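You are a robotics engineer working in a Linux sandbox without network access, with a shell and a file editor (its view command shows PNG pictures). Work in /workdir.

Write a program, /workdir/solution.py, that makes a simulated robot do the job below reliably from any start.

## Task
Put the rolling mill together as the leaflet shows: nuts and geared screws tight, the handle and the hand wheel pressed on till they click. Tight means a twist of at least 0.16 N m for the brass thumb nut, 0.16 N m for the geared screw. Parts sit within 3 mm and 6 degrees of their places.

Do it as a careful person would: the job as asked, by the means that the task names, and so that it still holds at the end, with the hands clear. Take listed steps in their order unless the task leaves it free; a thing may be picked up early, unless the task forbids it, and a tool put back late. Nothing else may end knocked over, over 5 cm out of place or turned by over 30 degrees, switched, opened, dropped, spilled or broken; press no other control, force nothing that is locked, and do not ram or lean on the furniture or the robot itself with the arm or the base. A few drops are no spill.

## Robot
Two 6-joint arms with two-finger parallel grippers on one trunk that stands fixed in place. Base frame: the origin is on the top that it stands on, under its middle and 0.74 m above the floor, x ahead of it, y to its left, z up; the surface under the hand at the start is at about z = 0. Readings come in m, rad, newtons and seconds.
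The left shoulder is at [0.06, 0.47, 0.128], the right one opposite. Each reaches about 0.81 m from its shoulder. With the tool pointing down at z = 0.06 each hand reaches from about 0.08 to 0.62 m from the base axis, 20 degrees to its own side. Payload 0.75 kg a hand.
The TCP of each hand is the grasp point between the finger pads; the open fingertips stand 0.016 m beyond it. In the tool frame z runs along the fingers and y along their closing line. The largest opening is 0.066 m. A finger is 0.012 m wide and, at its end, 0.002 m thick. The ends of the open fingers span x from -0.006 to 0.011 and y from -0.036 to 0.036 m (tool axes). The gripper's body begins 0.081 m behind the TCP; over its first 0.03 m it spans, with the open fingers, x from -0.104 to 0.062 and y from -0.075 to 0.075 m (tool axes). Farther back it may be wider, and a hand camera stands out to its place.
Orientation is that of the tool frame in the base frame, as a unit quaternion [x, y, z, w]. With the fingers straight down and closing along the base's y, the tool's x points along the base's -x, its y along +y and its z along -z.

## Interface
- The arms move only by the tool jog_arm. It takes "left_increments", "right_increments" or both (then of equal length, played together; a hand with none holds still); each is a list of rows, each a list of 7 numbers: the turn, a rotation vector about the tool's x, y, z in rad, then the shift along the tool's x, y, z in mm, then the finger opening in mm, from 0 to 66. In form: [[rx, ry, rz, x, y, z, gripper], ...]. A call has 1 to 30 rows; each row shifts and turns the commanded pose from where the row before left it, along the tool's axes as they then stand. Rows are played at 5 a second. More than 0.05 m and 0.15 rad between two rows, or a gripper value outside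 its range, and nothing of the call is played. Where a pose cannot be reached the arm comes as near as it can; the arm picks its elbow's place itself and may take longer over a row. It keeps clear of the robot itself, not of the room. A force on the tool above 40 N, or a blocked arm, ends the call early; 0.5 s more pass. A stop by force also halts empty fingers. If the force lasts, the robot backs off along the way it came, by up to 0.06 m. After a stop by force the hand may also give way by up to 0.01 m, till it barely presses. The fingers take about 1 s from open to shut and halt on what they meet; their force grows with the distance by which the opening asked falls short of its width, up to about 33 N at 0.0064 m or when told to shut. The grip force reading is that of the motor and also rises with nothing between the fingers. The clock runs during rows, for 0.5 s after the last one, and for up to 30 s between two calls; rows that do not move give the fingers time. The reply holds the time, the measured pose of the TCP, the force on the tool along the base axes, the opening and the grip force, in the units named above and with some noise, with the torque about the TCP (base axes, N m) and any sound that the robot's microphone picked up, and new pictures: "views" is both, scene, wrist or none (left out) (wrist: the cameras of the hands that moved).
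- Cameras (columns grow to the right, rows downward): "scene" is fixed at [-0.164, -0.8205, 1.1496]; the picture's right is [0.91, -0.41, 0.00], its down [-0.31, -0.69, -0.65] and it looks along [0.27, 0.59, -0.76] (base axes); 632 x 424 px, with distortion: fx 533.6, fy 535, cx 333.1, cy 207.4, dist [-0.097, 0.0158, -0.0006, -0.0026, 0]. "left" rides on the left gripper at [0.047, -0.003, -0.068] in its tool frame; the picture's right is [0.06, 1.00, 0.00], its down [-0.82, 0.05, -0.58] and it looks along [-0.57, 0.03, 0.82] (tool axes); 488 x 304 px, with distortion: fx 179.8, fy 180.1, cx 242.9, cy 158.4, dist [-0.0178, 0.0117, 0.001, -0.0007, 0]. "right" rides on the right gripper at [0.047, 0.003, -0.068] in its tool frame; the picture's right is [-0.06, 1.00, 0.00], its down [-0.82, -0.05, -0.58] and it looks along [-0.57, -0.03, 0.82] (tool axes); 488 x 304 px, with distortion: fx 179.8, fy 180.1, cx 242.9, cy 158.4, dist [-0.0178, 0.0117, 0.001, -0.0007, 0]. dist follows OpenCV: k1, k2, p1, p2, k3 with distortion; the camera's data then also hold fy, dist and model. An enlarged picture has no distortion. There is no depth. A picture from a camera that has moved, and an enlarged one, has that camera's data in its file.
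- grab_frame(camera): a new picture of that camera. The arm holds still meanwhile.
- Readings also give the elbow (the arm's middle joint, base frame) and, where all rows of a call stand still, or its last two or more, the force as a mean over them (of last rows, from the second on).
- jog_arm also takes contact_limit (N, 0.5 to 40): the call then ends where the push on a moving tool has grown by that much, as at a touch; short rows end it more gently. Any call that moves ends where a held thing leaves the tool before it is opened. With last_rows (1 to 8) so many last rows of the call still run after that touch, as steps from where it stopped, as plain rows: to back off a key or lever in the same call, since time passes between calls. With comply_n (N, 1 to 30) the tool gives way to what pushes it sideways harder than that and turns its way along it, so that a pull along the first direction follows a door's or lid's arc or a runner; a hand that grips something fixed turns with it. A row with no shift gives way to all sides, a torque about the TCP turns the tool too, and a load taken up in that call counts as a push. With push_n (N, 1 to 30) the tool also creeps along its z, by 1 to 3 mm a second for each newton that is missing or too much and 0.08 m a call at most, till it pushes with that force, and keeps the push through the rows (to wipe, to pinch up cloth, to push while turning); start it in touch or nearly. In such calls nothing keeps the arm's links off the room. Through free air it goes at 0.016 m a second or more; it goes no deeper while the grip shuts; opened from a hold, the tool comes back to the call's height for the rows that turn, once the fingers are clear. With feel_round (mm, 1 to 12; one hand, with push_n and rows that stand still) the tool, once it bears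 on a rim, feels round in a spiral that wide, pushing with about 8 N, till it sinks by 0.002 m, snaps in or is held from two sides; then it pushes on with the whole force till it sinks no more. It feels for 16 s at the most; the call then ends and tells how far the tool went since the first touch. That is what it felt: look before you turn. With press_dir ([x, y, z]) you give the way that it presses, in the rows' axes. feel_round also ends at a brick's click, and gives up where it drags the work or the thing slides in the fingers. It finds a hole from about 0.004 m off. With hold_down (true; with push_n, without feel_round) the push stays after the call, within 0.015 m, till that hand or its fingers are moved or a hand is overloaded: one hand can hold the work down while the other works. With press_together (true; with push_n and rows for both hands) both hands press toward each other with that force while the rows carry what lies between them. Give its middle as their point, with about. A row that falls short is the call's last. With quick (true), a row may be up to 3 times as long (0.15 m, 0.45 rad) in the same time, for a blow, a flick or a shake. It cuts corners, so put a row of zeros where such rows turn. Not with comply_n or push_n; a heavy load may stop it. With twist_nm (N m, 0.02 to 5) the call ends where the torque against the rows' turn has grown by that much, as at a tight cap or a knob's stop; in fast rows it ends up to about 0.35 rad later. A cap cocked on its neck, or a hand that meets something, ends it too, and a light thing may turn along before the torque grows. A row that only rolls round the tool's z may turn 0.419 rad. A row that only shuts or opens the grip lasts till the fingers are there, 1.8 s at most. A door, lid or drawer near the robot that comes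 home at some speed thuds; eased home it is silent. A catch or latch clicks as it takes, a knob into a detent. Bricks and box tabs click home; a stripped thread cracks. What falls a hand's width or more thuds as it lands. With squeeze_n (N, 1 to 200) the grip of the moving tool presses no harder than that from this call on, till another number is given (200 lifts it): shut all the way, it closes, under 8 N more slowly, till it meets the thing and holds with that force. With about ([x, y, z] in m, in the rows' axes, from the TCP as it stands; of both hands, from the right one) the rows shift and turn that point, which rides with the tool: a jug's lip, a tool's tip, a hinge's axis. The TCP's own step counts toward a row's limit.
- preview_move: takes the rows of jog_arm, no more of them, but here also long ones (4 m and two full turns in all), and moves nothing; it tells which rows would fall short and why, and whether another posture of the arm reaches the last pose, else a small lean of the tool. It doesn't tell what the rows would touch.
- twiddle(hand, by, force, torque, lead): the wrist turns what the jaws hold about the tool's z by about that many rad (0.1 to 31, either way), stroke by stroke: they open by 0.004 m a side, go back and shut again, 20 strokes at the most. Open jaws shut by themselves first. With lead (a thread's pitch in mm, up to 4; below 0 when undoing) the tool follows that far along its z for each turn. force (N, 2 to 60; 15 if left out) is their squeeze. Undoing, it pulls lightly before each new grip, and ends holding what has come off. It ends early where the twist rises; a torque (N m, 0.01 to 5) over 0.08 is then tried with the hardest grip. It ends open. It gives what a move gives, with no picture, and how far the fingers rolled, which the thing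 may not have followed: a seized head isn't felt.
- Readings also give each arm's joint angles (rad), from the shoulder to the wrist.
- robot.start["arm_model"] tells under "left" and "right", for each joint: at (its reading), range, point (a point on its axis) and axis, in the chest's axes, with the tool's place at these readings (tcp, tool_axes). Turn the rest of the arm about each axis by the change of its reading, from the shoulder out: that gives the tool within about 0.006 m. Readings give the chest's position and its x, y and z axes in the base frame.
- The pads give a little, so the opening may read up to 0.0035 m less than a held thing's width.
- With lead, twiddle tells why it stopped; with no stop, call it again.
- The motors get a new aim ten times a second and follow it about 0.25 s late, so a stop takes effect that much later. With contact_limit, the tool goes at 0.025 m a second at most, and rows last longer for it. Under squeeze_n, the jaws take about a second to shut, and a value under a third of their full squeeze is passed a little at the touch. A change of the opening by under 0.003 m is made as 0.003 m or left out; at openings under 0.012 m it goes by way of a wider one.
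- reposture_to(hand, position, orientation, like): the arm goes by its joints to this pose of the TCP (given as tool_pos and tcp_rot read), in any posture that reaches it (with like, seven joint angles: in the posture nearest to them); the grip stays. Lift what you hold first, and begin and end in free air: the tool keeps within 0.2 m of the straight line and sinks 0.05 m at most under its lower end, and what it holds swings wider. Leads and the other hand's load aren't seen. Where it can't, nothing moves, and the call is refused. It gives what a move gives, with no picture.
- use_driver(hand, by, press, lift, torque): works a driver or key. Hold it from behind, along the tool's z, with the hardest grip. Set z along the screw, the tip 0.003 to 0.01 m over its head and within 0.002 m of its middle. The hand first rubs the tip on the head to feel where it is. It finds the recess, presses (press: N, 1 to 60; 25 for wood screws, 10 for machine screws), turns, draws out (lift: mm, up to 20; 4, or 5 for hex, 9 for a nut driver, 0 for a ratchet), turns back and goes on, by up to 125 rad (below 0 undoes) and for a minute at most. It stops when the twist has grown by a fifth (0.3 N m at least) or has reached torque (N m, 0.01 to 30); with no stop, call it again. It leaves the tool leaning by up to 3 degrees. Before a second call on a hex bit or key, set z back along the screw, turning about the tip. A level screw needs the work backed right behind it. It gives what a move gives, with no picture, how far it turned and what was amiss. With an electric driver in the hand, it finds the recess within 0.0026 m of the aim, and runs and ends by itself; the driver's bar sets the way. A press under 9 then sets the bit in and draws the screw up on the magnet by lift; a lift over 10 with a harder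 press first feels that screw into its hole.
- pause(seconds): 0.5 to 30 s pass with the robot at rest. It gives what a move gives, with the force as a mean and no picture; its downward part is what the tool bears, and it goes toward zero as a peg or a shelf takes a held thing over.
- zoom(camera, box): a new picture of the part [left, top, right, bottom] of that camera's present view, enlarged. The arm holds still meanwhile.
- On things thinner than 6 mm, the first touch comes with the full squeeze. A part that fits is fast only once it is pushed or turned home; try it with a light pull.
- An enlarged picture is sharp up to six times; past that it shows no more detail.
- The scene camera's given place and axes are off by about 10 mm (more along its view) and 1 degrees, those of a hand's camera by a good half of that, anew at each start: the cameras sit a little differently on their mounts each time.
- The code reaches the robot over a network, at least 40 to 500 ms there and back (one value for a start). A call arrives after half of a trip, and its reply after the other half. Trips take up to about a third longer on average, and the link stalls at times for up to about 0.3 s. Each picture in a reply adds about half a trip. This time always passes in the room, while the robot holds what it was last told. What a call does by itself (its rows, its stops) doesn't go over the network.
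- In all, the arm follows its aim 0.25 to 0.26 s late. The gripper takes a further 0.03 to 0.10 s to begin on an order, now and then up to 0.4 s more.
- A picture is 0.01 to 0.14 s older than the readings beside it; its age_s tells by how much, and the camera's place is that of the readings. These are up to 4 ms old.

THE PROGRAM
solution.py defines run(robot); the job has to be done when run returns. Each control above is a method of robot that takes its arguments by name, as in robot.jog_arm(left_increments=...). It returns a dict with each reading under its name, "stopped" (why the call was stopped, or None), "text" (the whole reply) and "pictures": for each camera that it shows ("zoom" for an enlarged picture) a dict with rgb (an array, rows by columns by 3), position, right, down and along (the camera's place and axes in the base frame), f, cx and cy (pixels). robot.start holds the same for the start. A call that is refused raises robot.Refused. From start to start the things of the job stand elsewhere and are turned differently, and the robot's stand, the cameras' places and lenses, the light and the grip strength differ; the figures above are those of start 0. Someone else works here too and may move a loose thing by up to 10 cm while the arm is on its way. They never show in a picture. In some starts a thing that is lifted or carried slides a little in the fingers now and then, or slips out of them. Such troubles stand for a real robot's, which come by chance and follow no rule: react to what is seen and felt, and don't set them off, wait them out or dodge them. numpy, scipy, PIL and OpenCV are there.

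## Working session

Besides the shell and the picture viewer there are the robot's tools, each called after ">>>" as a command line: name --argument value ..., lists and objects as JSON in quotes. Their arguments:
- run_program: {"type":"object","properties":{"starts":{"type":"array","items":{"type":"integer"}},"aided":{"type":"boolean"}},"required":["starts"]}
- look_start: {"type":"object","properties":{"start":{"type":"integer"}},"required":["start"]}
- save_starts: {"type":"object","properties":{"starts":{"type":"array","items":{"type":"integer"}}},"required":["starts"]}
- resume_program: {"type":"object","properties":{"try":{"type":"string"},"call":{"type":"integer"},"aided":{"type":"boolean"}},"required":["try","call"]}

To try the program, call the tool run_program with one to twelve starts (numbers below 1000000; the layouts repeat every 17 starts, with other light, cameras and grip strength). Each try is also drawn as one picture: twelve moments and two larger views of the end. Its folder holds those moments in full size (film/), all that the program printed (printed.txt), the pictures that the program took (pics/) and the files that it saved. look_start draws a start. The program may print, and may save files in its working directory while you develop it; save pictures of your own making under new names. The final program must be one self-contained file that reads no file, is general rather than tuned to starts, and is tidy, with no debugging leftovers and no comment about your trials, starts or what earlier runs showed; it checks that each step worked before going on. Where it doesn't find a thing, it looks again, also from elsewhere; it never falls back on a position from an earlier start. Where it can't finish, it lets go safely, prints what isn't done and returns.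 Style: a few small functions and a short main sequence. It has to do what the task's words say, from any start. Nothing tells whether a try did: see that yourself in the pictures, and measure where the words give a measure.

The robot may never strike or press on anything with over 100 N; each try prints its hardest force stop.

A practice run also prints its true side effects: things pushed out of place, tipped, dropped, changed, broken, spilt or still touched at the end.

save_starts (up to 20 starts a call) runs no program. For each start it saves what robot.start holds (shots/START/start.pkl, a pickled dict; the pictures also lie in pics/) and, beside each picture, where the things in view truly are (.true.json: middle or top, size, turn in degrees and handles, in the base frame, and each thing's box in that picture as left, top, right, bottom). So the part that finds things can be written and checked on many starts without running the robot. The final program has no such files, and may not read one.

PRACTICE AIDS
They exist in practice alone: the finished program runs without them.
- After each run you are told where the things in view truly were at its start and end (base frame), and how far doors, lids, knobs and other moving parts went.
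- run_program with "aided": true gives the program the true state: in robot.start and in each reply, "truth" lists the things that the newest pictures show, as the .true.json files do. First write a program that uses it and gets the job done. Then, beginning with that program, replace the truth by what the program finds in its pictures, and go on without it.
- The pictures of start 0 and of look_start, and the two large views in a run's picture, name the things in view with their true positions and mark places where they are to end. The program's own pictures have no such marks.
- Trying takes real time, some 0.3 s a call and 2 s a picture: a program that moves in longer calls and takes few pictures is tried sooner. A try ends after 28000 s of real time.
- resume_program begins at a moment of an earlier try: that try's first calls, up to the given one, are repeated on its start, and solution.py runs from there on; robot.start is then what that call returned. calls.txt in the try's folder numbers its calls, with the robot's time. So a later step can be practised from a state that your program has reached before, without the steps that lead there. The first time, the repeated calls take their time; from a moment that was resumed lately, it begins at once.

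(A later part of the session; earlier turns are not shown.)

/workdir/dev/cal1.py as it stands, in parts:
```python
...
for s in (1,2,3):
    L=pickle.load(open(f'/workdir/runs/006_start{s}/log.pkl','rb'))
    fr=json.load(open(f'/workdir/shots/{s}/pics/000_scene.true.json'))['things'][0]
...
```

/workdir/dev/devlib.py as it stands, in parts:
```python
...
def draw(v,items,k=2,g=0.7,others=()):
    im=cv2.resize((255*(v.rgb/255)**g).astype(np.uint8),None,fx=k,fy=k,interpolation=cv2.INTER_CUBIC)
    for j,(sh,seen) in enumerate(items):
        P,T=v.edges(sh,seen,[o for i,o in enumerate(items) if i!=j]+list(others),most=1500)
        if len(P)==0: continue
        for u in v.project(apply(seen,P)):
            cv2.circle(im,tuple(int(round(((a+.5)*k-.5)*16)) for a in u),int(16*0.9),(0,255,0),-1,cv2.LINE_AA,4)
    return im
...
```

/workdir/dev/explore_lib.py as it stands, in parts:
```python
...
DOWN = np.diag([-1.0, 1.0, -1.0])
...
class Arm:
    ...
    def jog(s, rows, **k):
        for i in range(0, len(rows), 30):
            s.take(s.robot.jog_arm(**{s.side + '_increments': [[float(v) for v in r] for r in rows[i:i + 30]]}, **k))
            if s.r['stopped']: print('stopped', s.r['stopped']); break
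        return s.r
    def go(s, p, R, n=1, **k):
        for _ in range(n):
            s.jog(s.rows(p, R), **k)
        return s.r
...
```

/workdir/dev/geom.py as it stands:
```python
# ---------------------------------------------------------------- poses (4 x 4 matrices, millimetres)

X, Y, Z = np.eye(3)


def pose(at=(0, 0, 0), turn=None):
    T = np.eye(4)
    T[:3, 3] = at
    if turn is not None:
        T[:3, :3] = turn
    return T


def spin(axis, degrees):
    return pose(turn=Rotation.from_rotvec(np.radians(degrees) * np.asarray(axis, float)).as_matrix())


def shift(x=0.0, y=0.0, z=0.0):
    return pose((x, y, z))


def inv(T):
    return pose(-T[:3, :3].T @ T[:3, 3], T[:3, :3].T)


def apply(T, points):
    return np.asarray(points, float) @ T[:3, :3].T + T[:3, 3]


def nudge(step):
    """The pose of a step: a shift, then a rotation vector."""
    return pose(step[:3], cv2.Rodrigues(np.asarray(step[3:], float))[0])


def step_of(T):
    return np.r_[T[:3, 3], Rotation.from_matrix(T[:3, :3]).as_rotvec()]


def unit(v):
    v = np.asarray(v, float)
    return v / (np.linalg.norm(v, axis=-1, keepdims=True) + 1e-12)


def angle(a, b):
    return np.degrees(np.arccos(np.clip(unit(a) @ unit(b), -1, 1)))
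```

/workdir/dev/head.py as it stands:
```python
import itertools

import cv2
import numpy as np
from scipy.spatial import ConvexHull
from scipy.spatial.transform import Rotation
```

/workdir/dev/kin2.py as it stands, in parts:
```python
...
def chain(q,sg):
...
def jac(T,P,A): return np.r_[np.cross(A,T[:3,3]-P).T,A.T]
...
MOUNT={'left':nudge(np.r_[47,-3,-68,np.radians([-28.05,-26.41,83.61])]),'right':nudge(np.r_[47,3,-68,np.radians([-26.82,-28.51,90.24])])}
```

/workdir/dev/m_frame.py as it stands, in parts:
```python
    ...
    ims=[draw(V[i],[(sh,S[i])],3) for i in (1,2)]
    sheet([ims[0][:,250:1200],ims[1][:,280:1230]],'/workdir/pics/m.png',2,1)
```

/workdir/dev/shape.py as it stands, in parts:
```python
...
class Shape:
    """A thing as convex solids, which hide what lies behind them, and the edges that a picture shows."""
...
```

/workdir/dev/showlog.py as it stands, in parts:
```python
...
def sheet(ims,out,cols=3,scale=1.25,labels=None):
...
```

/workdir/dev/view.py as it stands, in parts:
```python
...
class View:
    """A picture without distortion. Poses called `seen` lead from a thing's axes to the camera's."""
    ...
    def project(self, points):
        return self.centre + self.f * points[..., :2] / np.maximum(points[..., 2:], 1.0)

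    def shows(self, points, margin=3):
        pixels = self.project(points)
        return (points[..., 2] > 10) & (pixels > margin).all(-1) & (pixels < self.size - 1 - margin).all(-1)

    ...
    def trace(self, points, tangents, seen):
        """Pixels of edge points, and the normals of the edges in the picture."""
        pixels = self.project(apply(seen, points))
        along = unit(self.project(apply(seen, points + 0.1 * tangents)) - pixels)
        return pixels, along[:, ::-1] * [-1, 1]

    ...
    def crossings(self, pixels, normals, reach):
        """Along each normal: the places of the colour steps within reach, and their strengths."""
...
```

View /workdir/pics/m1.png

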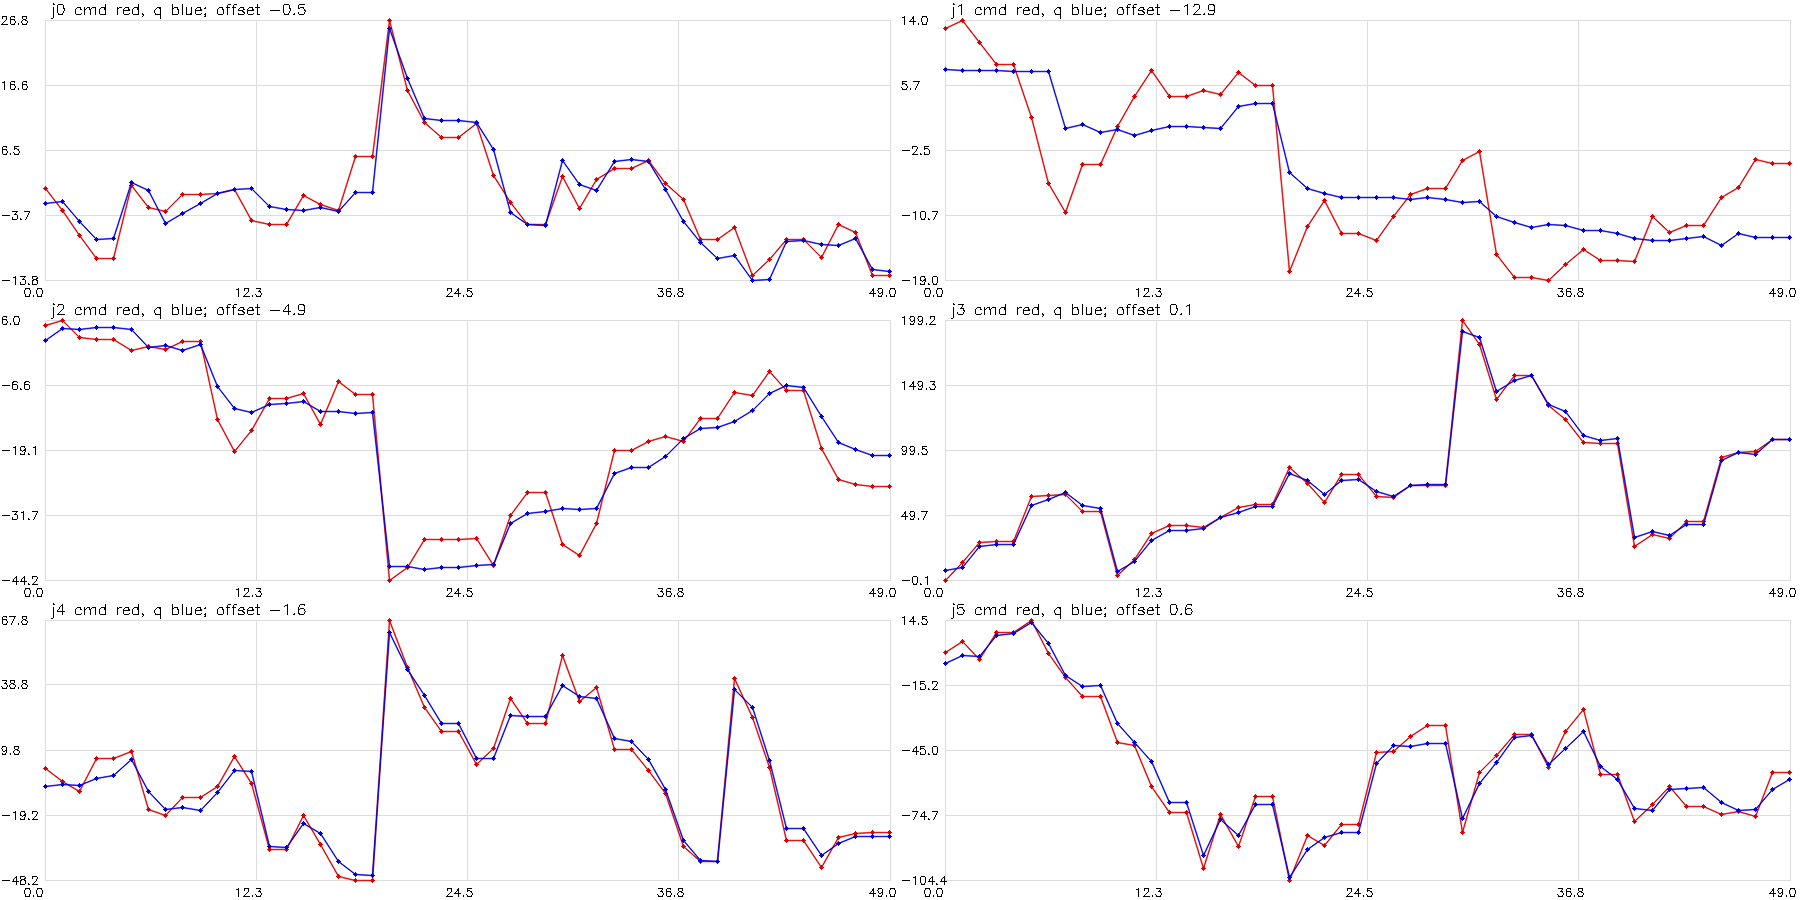

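```bash
cd /workdir/dev
cat > kinem.py <<'EOF'
# ---------------------------------------------------------------- the arms' kinematics

UPPER_ARM, FOREARM, HAND = np.array([59.55, 0, 300]), 300.0, 199.8
LOW = np.array([-3.0, -1.7, 0.2, -3.0, -1.8, -2.95])
HIGH = np.array([3.0, 1.2, 2.9, 3.0, 2.15, 2.95])


def turns(axis, angles):
    """Rotation matrices about the y axis (1) or the z axis (2)."""
    R = np.zeros(np.shape(angles) + (3, 3))
    a, b = (axis + 1) % 3, (axis + 2) % 3
    R[..., axis, axis], R[..., a, a], R[..., b, b] = 1, np.cos(angles), np.cos(angles)
    R[..., b, a], R[..., a, b] = np.sin(angles), -np.sin(angles)
    return R


def shoulder(side):
    return np.array([60.0, 470.0 * side, 128.0])


def forward(q, side):
    """Tool poses and elbow places for joint angles; side is 1 for the left arm and -1 for the right."""
    q = np.moveaxis(np.asarray(q, float), -1, 0)
    upper = turns(2, -side * q[0]) @ turns(1, q[1])
    fore = upper @ turns(1, q[2])
    T = np.zeros(q.shape[1:] + (4, 4))
    T[..., :3, :3] = fore @ turns(2, -side * q[3]) @ turns(1, q[4]) @ turns(2, -side * q[5])
    elbow = shoulder(side) + upper @ UPPER_ARM
    T[..., :3, 3], T[..., 3, 3] = elbow + FOREARM * fore[..., 2] + HAND * T[..., :3, 2], 1
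    return T, elbow


def backward(T, side):
    """Joint angles for tool poses (elbow up, wrist bent down), and how far the wrist is from the shoulder."""
    w = T[..., :3, 3] - HAND * T[..., :3, 2] - shoulder(side)
    upper, kink, far = np.linalg.norm(UPPER_ARM), np.arctan2(UPPER_ARM[0], UPPER_ARM[2]), np.linalg.norm(w, axis=-1)
    bend = np.arccos(np.clip((far ** 2 - upper ** 2 - FOREARM ** 2) / (2 * upper * FOREARM), -1, 1))
    heading = np.arctan2(w[..., 1], w[..., 0])
    lean = np.arctan2(np.hypot(w[..., 0], w[..., 1]), w[..., 2]) - np.arctan2(FOREARM * np.sin(bend), upper + FOREARM * np.cos(bend))
    R = np.swapaxes(turns(2, heading) @ turns(1, lean + bend), -1, -2) @ T[..., :3, :3]
    return np.stack([-side * heading, lean - kink, bend + kink, -side * np.arctan2(R[..., 1, 2], R[..., 0, 2]),
                     np.arccos(np.clip(R[..., 2, 2], -1, 1)), -side * np.arctan2(R[..., 2, 1], -R[..., 2, 0])], -1), far


def jacobian(q, side):
    """The tool's step, in its own axes, for each radian of each joint."""
    T = forward(q + 1e-5 * np.vstack([np.zeros(6), np.eye(6)]), side)[0]
    D = inv(T[0]) @ T[1:]
    return np.c_[D[:, :3, 3], D[:, 2, 1], D[:, 0, 2], D[:, 1, 0]].T / 1e-5


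EOF
cat > e6.py <<'EOF'
def rd(A):
    return pose(A.p*1000,A.R)
def play(A,Ts,**k):
    rows=[]
    for a,b in zip(Ts[:-1],Ts[1:]):
        st=step_of(inv(a)@b); rows.append([*st[3:],*st[:3],A.grip])
    return A.jog(rows,**k)
def run(robot):
    L, R = Arm(robot, 'left'), Arm(robot, 'right')
    rng=np.random.default_rng(1); out=open('out.txt','w')
    for A,B,sg,P in ((L,R,1,(300,100,170)),(L,R,1,(300,200,100)),(R,L,-1,(300,-100,150))):
        B.go([0.33,-0.38*sg,0.25],DOWN)
        A.go(np.array([P[0],P[1],200])/1000,DOWN); A.go(np.array(P)/1000,DOWN)
        G=pose(P,DOWN); qg=backward(G,sg)[0]
        way=backward(shift(z=-5)@G,sg)[0]-qg
        for mode,n,pre in (('side',3,1),('side',6,1),('side',10,1),('side',6,1.6),('dither',8,1)):
            E=[]
            for it in range(6):
                cur=rd(A); q=backward(cur,sg)[0]
                back=-np.where(way>-1e-4,1,-1)*np.array([10,22,22,16,22,18])*1e-3*pre
                if mode=='side':
                    path=[q,(q+qg)/2+back/2,qg+back]+[qg+back*(1-(i+1)/n) for i in range(n)]
                else:
                    path=[q]+[qg+back*.7*(-1)**i*(1-i/n) for i in range(n+1)]
                play(A,list(forward(np.array(path),sg)[0]))
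                e=step_of(inv(G)@rd(A)); E.append(e*[1,1,1,57,57,57])
            D=[]
            for it in range(2):
                cur=rd(A); play(A,[shift(z=-5*i/4)@cur for i in range(5)]); D.append(step_of(inv(G)@rd(A))*[1,1,1,57,57,57])
            print(A.side,P,mode,n,pre,'\n',np.round(np.array(E)[:,:3],1).tolist(),np.abs(np.array(E)[2:,3:]).max().round(2),'\n   down',np.round(np.array(D)[:,:3],1).tolist(),file=out)
        A.go(np.array([P[0],P[1],220])/1000,DOWN)
    R.grip=0; R.go([.5,-.33,.2],DOWN); R.go([.5,-.33,.04],DOWN)
    for k in (dict(contact_limit=3),dict(contact_limit=6),dict()):
        R.jog([[0,0,0,0,0,4 if k else 2,0]]*(10 if k else 0)+[[0]*7],**k); print(k,R.r['stopped'],R.p,R.f,R.r['time'],file=out)
        R.jog([[0]*7]*3); print('  still',R.p,R.f,file=out)
    R.jog([[0]*7]*8,push_n=8); print(R.r['text'],file=out)
    R.jog([[0]*7]*3); print('  still',R.p,R.f,file=out)
    for i in range(5):
        R.jog([[0,0,0,0,0,-2,0]]*2); print('  up',R.p,R.f,file=out)
    R.go([.5,-.33,.2],DOWN)
EOF
python3 - <<'EOF'
from kin2 import *
exec(open('kinem.py').read())
for sg in (1,-1):
    q=np.array([.5,.2,1.1,.3,1.4,-.7]); T=chain(q,sg)[0]; print(np.abs(T-forward(q,sg)[0]).max(),backward(T,sg),np.abs(jacobian(q,sg)[:3]-T[:3,:3].T@jac(*chain(q,sg)[:3])[:3]).max())
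EOF
cat head.py geom.py explore_lib.py kinem.py e6.py > ../solution.py
```

```text
5.684341886080802e-14 (array([ 0.5,  0.2,  1.1,  0.3,  1.4, -0.7]), np.float64(545.0104066268817)) 0.0020535546909741242
5.684341886080802e-14 (array([ 0.5,  0.2,  1.1,  0.3,  1.4, -0.7]), np.float64(545.0104066268817)) 0.0020535546909741242
```

>>> run_program --starts '[0]'

```text
start 0: the program ran to its end; ended at 325 s after 148 calls; force stops 0; side effects: none; picture: runs/008_start0/film.png
truly, at the start (base frame, m): mill frame middle [0.279, 0.048, 0.073], turned -95.0 degrees; short bronze bearing middle [0.15, 0.169, 0.011], turned 75.0 degrees; tall bronze bearing middle [0.424, -0.039, 0.018], turned -80.0 degrees; black pressure block middle [0.142, 0.228, 0.009], turned -108.0 degrees; short bronze bearing middle [0.188, 0.521, 0.011], turned 25.0 degrees; tall bronze bearing middle [0.406, 0.106, 0.018], turned 41.0 degrees; black pressure block middle [0.522, 0.302, 0.009], turned 99.0 degrees; plain roller middle [0.383, 0.304, 0.032], turned -180.0 degrees; grooved roller middle [0.445, 0.317, 0.032], turned -180.0 degrees; gear guard middle [0.276, 0.413, 0.058], turned -90.0 degrees; feed table middle [0.374, -0.431, 0.033], turned -95.0 degrees; red bridge middle [0.432, -0.157, 0.03], turned -90.0 degrees; mill washer middle [0.281, -0.197, 0.018], turned -90.0 degrees; mill washer middle [0.239, -0.197, 0.018], turned -90.0 degrees; brass gear middle [0.142, -0.237, 0.015], turned 160.0 degrees; brass thumb nut middle [0.276, -0.239, 0.016], turned -83.0 degrees
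truly, at the end (base frame, m): mill frame middle [0.279, 0.048, 0.073], turned -95.0 degrees; short bronze bearing middle [0.15, 0.169, 0.011], turned 75.0 degrees; tall bronze bearing middle [0.424, -0.039, 0.018], turned -80.0 degrees; black pressure block middle [0.142, 0.228, 0.009], turned -108.0 degrees; short bronze bearing middle [0.188, 0.521, 0.011], turned 25.0 degrees; tall bronze bearing middle [0.406, 0.106, 0.018], turned 41.0 degrees; black pressure block middle [0.522, 0.302, 0.009], turned 99.0 degrees; plain roller middle [0.383, 0.304, 0.032], turned -180.0 degrees; grooved roller middle [0.445, 0.317, 0.032], turned -180.0 degrees; gear guard middle [0.276, 0.413, 0.058], turned -90.0 degrees; feed table middle [0.374, -0.431, 0.033], turned -95.0 degrees; red bridge middle [0.432, -0.157, 0.03], turned -90.0 degrees; mill washer middle [0.281, -0.197, 0.018], turned -90.0 degrees; mill washer middle [0.239, -0.197, 0.018], turned -90.0 degrees; brass gear middle [0.142, -0.237, 0.015], turned 160.0 degrees; brass thumb nut middle [0.276, -0.239, 0.016], turned -83.0 degrees
stopped stopped in row 10 (right hand): the force on the tool changed by as much as was asked; the commanded pose now lies on the row's line, as far along as the tool got
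stopped stopped in row 4 (right hand): the force on the tool changed by as much as was asked; the commanded pose now lies on the row's line, as far along as the tool got
```

```bash
cd /workdir; grep -v '^left_\|^chest\|elbow' runs/008_start0/out.txt
```

```text
left (300, 100, 170) side 3 1 
 [[-1.4, 0.4, 3.8], [0.1, 0.6, 0.6], [0.0, -0.4, -1.5], [1.1, 0.5, 0.6], [-0.1, -0.5, -1.6], [-1.1, 0.3, -1.0]] 0.46 
   down [[-1.3, -0.4, 1.7], [-1.0, 0.0, 8.0]]
left (300, 100, 170) side 6 1 
 [[-0.5, 0.4, 3.2], [-0.1, -0.5, -1.8], [-0.4, 0.9, -1.6], [-0.2, -0.6, -0.1], [0.9, 0.5, 1.2], [0.0, -0.4, 0.9]] 0.23 
   down [[-0.1, -0.6, 5.6], [0.4, -0.3, 10.6]]
left (300, 100, 170) side 10 1 
 [[-2.0, -0.1, -0.7], [0.6, -0.6, -1.1], [0.0, 0.3, 1.7], [-0.2, 0.3, -1.0], [-1.0, -1.2, -2.5], [1.0, -1.4, 0.4]] 0.23 
   down [[1.3, -1.2, 4.4], [1.5, -0.6, 11.5]]
left (300, 100, 170) side 6 1.6 
 [[-0.4, 0.0, -3.5], [0.5, 2.2, 1.4], [-0.5, -0.5, 0.5], [1.1, -1.2, 0.3], [-0.3, 0.0, -1.4], [0.2, 1.2, 1.7]] 0.46 
   down [[-0.1, 0.4, 4.1], [-0.5, -0.2, 9.5]]
left (300, 100, 170) dither 8 1 
 [[2.4, 0.7, 4.8], [0.5, 0.1, 3.0], [-1.9, -0.5, 2.2], [1.3, -0.3, 1.1], [0.0, -0.3, -2.1], [-0.6, -0.3, -2.9]] 0.34 
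   down [[-1.4, -1.6, -2.8], [-1.2, -1.0, 3.0]]
left (300, 200, 100) side 3 1 
 [[1.5, 3.9, 0.8], [1.8, -0.3, -0.6], [-0.7, 0.4, -0.1], [-1.8, 0.2, 0.2], [1.9, -0.7, 1.5], [0.1, 0.5, 1.1]] 0.34 
   down [[-0.4, -0.7, 4.1], [0.2, 0.1, 7.8]]
left (300, 200, 100) side 6 1 
 [[-1.0, -0.4, 0.9], [-0.3, 0.1, 0.1], [0.6, -0.1, -0.3], [1.3, -0.4, -0.9], [-0.2, 0.4, 0.5], [-0.2, -0.8, -0.7]] 0.34 
   down [[0.5, -0.5, 2.9], [0.5, -0.3, 7.5]]
left (300, 200, 100) side 10 1 
 [[-0.3, 0.7, 1.2], [-0.4, -1.0, 0.1], [-1.2, 1.5, -0.3], [0.7, 0.5, 0.4], [0.8, -0.9, -0.1], [-0.4, 1.4, 1.3]] 0.34 
   down [[0.3, 0.1, 3.2], [0.2, -0.3, 8.2]]
left (300, 200, 100) side 6 1.6 
 [[-0.3, 1.0, 2.1], [-0.7, -1.2, -1.1], [0.3, 0.3, -0.7], [-0.1, 0.5, -1.2], [-0.5, -0.5, -0.1], [1.4, 0.9, 0.4]] 0.34 
   down [[1.0, 0.2, 6.1], [1.8, 0.9, 11.0]]
left (300, 200, 100) dither 8 1 
 [[1.4, 1.7, 5.4], [-0.5, -0.5, 1.4], [0.9, -1.5, 0.2], [0.3, 1.8, -0.5], [-1.3, -1.1, -3.5], [0.9, 0.8, 0.0]] 0.46 
   down [[-0.5, -0.8, 1.5], [0.2, -0.4, 6.0]]
right (300, -100, 150) side 3 1 
 [[-4.6, -2.1, 2.0], [-1.7, -1.1, 0.2], [1.7, 1.0, -1.1], [-0.3, -1.9, -0.9], [0.3, 2.0, -1.9], [-0.2, -0.8, 0.6]] 0.46 
   down [[-0.4, -0.3, 5.0], [-0.6, 0.3, 9.8]]
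right (300, -100, 150) side 6 1 
 [[0.5, -0.5, 4.6], [-0.1, -0.9, -0.9], [0.0, 0.4, 0.3], [-0.7, -0.7, -3.3], [0.0, -0.1, 0.6], [-0.2, 0.2, 0.5]] 0.23 
   down [[0.3, 1.1, 3.8], [0.5, 1.3, 8.5]]
right (300, -100, 150) side 10 1 
 [[-0.6, -1.5, 4.6], [0.8, 1.3, -0.9], [-0.5, -0.8, -0.6], [0.7, -0.4, -1.0], [0.7, 1.8, -3.1], [0.6, -0.6, 1.1]] 0.23 
   down [[0.9, 0.6, 5.0], [0.9, 0.7, 9.5]]
right (300, -100, 150) side 6 1.6 
 [[-0.4, -1.3, -0.4], [-0.7, 0.8, -0.3], [1.2, -0.1, 1.0], [-1.8, -1.5, -0.9], [2.1, 1.7, 1.1], [-0.5, -2.3, -1.3]] 0.34 
   down [[-0.2, -1.5, 3.7], [-0.4, -0.9, 8.5]]
right (300, -100, 150) dither 8 1 
 [[1.9, -1.0, 6.8], [0.8, -0.5, 3.9], [-0.2, 1.4, 0.5], [0.2, -0.4, -0.3], [-1.2, 1.1, -4.3], [0.0, -2.0, 0.2]] 0.57 
   down [[-0.1, -1.2, 1.6], [-0.2, -1.6, 5.2]]
{'contact_limit': 3} stopped in row 10 (right hand): the force on the tool changed by as much as was asked; the commanded pose now lies on the row's line, as far along as the tool got [ 0.5038 -0.3269  0.0161] [-1.3 -1.   0.8] 306.0
  still [ 0.5024 -0.3271  0.0162] [-2.9 -1.  -0.2]
{'contact_limit': 6} stopped in row 4 (right hand): the force on the tool changed by as much as was asked; the commanded pose now lies on the row's line, as far along as the tool got [ 0.5034 -0.3268  0.0159] [2.3 1.  4.7] 309.0
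  still [ 0.5021 -0.3271  0.016 ] [-2.1  0.2 -1.6]
{} None [ 0.5021 -0.3271  0.0161] [-1.1 -0.2 -1. ] 311.5
  still [ 0.5022 -0.3271  0.0162] [-1.   0.3 -0.4]
time: 315.5
right_tool_pos: [0.5037, -0.3267, 0.0162]
right_tcp_rot: [-0.003, 1.0, 0.002, 0.004]
right_ft_force: [-4.4, -0.7, 9.4]
right_mean force: [-4.27, -1.47, 9.51]
right_wrist_torque: [-0.03, -0.07, -0.03]
right_grip_width: 0.0
right_finger_force: 24.6
right_joint angles: [0.312, 0.52, 0.0, 1.546, 0.0, 1.066, 0.305]
right joints allow a turn about the tool's z of: [2.618, -3.316]
  still [ 0.5037 -0.3267  0.0163] [-2.5 -1.1  7.4]
  up [ 0.5037 -0.3267  0.0163] [-0.5 -0.1  2.3]
  up [ 0.5022 -0.3273  0.0161] [ 0.   0.8 -0.8]
  up [ 0.5008 -0.3277  0.0162] [ 1.   0.5 -0.3]
  up [ 0.4983 -0.3283  0.0167] [ 1.2  0.4 -2.5]
  up [ 0.4973 -0.3288  0.0185] [ 0.5 -0.1 -2.5]
```

```bash
cd /workdir/dev
cat > m_fing.py <<'EOF'
from kin2 import *
CAL={(1,'left'):[0.36,2.03,11.09,0.02,0.21,-0.24],(1,'right'):[-2.15,4.85,-1.88,-0.67,0.2,0.4],(2,'left'):[-7.82,-0.48,-1.12,-0.56,0.1,-0.3],(2,'right'):[-0.33,2.55,12.88,-0.4,-0.07,-0.01],(3,'left'):[-3.02,-5.98,3.07,0.14,0.3,0.26],(3,'right'):[0.07,-1.89,-2.67,-0.51,0.35,0.12]}
def geo(d,w):
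    P=[];T=[]
    for s in (-1,1):
        c=lambda x,sl,y,ys,h: np.array([x+sl*h,s*(w/2*d['k']+d['g']+y+ys*h),16-h])
        for a,b,n in ((c(d['x0'],0,0,0,0),c(d['x1'],0,0,0,0),8),(c(d['x0'],-d['s0'],0,d['toe'],0),c(d['x0'],-d['s0'],0,d['toe'],34),20),
                    (c(d['x1'],d['s1'],d['t'],d['st'],0),c(d['x1'],d['s1'],d['t'],d['st'],30),20),(c(d['x1'],d['s1'],0,d['toe'],0),c(d['x1'],d['s1'],0,d['toe'],34),14)):
            P.append(a+np.outer((np.arange(n)+.5)/n,b-a)); T.append(np.tile(unit(b-a),(n,1)))
    return np.vstack(P),np.vstack(T)
d=dict(k=1,g=0,x0=-2.3,x1=7.3,s0=.36,s1=.36,toe=0.0,t=1,st=.33); keys=list(d); sig=np.array([.03,2,4,4,.2,.2,.1,1,.2]); d0=np.array(list(d.values()))
data=[];M={}
for s in (1,2,3):
    for e in pickle.load(open(f'/workdir/runs/006_start{s}/log.pkl','rb')):
        if e['tag']=='fing' and e['w']>.02: data.append((View(e['pic']),(s,e['cam']),e['w']*1000))
K=list(CAL); x=np.r_[d0,np.array([CAL[k] for k in K]).ravel()]; x0=x.copy()
def seen(x,k):
    p=x[9+6*K.index(k):][:6]; return inv(MOUNT[k[1]]@nudge(np.r_[p[:3],np.radians(p[3:])]))
for reach in (24,16,10,6,3,2):
    obs=[]
    for v,k,w in data:
        P,T=geo(dict(zip(keys,x)),w); S=seen(x,k); px,n=v.trace(P,T,S); pl,st=v.crossings(px,n,reach+1)
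        pk=np.arange(len(px)),(st/(1+(pl/(reach*.6))**2)**2).argmax(1); obs.append((px+n*pl[pk][:,None],n,np.sqrt(st[pk])*v.shows(apply(S,P))))
    def res(x):
        dd=dict(zip(keys,x))
        return np.concatenate([((v.project(apply(seen(x,k),geo(dd,w)[0]))-o[0])*o[1]).sum(1)*o[2] for (v,k,w),o in zip(data,obs)]+[(x-x0)/np.r_[sig,[1.5,1.5,1.5,.2,.2,.2]*6]])
    r=least_squares(res,x,loss='cauchy',f_scale=max(.5,reach*.2),max_nfev=6,x_scale=np.r_[sig,[1.5,1.5,1.5,.2,.2,.2]*6]); x=r.x
print({k:round(float(v),3) for k,v in zip(keys,x)},np.median(abs(r.fun))); print((x-x0)[9:].reshape(6,6)); print([round(w,1) for v,k,w in data])
ims=[]
for v,k,w in data[:6:2]:
    sh=Shape(); sh.points,sh.tangents=geo(dict(zip(keys,x)),w); ims.append(draw(v,[(sh,seen(x,k))],1.3,.5))
sheet(ims,'/workdir/pics/m.png',3,1)
EOF
time python3 m_fing.py
```

```text
{'k': 0.996, 'g': -0.004, 'x0': -0.795, 'x1': 9.422, 's0': 0.357, 's1': 0.298, 'toe': 0.098, 't': 0.184, 'st': 0.127} 0.26507238758841656
[[-0.8  -0.29  0.29 -0.01  0.1   0.27]
 [ 0.07 -0.1   0.01  0.04  0.06 -0.7 ]
 [ 0.01  1.76 -0.09  0.41  0.41 -0.38]
 [-0.34 -0.09 -0.9  -0.04 -0.3   0.3 ]
 [-0.04  2.27 -0.06  1.27  0.05  0.08]
 [ 1.84  1.39  3.19  0.94 -0.55 -0.25]]
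[65.9, 45.0, 28.1, 65.9, 45.0, 28.1, 65.9, 44.9, 27.9, 65.9, 44.9, 27.9, 65.9, 44.9, 27.9, 65.9, 44.9, 27.9]
real	0m11.297s
user	0m13.486s
sys	0m0.252s
```

View /workdir/pics/m.png

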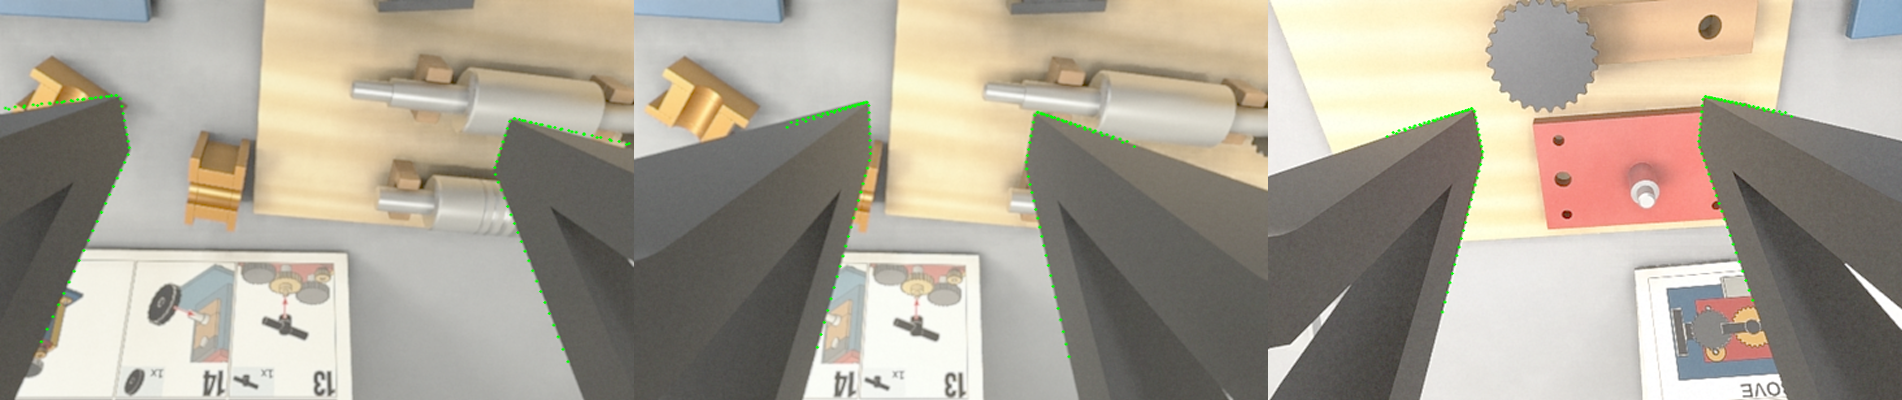

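```bash
cd /workdir/dev; python3 - <<'EOF'
s=open('m_fing.py').read()
s=s.replace("d=dict(k=1,g=0,x0=-2.3,x1=7.3,s0=.36,s1=.36,toe=0.0,t=1,st=.33)","d=dict(k=1,g=0,x0=-1.5,x1=8.5,s0=.36,s1=.36,toe=0.09,t=.8,st=.4)")
s=s.replace("obs.append((px+n*pl[pk][:,None],n,np.sqrt(st[pk])*v.shows(apply(S,P))))","obs.append((px+n*pl[pk][:,None],n,np.sqrt(st[pk])*v.shows(apply(S,P))*np.tile(np.r_[np.ones(48),np.ones(14)*(reach<4)*(np.arange(14)>3)],2)))")
s=s.replace("(24,16,10,6,3,2)","(16,10,6,4,3,3,2)").replace("data[:6:2]","data[1::6]")
open('m_fing.py','w').write(s)
EOF
python3 m_fing.py
```

```text
{'k': 1.0, 'g': -0.078, 'x0': -0.925, 'x1': 9.009, 's0': 0.356, 's1': 0.199, 'toe': 0.1, 't': 1.72, 'st': 0.451} 0.09242197633372935
[[-0.62 -0.2   0.13 -0.09 -0.02  0.32]
 [-0.32 -0.33 -0.1  -0.16  0.28 -0.67]
 [ 0.68  1.11 -0.23  0.05  0.01 -0.16]
 [-0.45  0.23 -1.07 -0.02 -0.23  0.35]
 [ 0.55 -0.    0.55  0.1  -0.26  0.3 ]
 [ 1.13  0.14  3.27  0.28 -0.14 -0.4 ]]
[65.9, 45.0, 28.1, 65.9, 45.0, 28.1, 65.9, 44.9, 27.9, 65.9, 44.9, 27.9, 65.9, 44.9, 27.9, 65.9, 44.9, 27.9]
```

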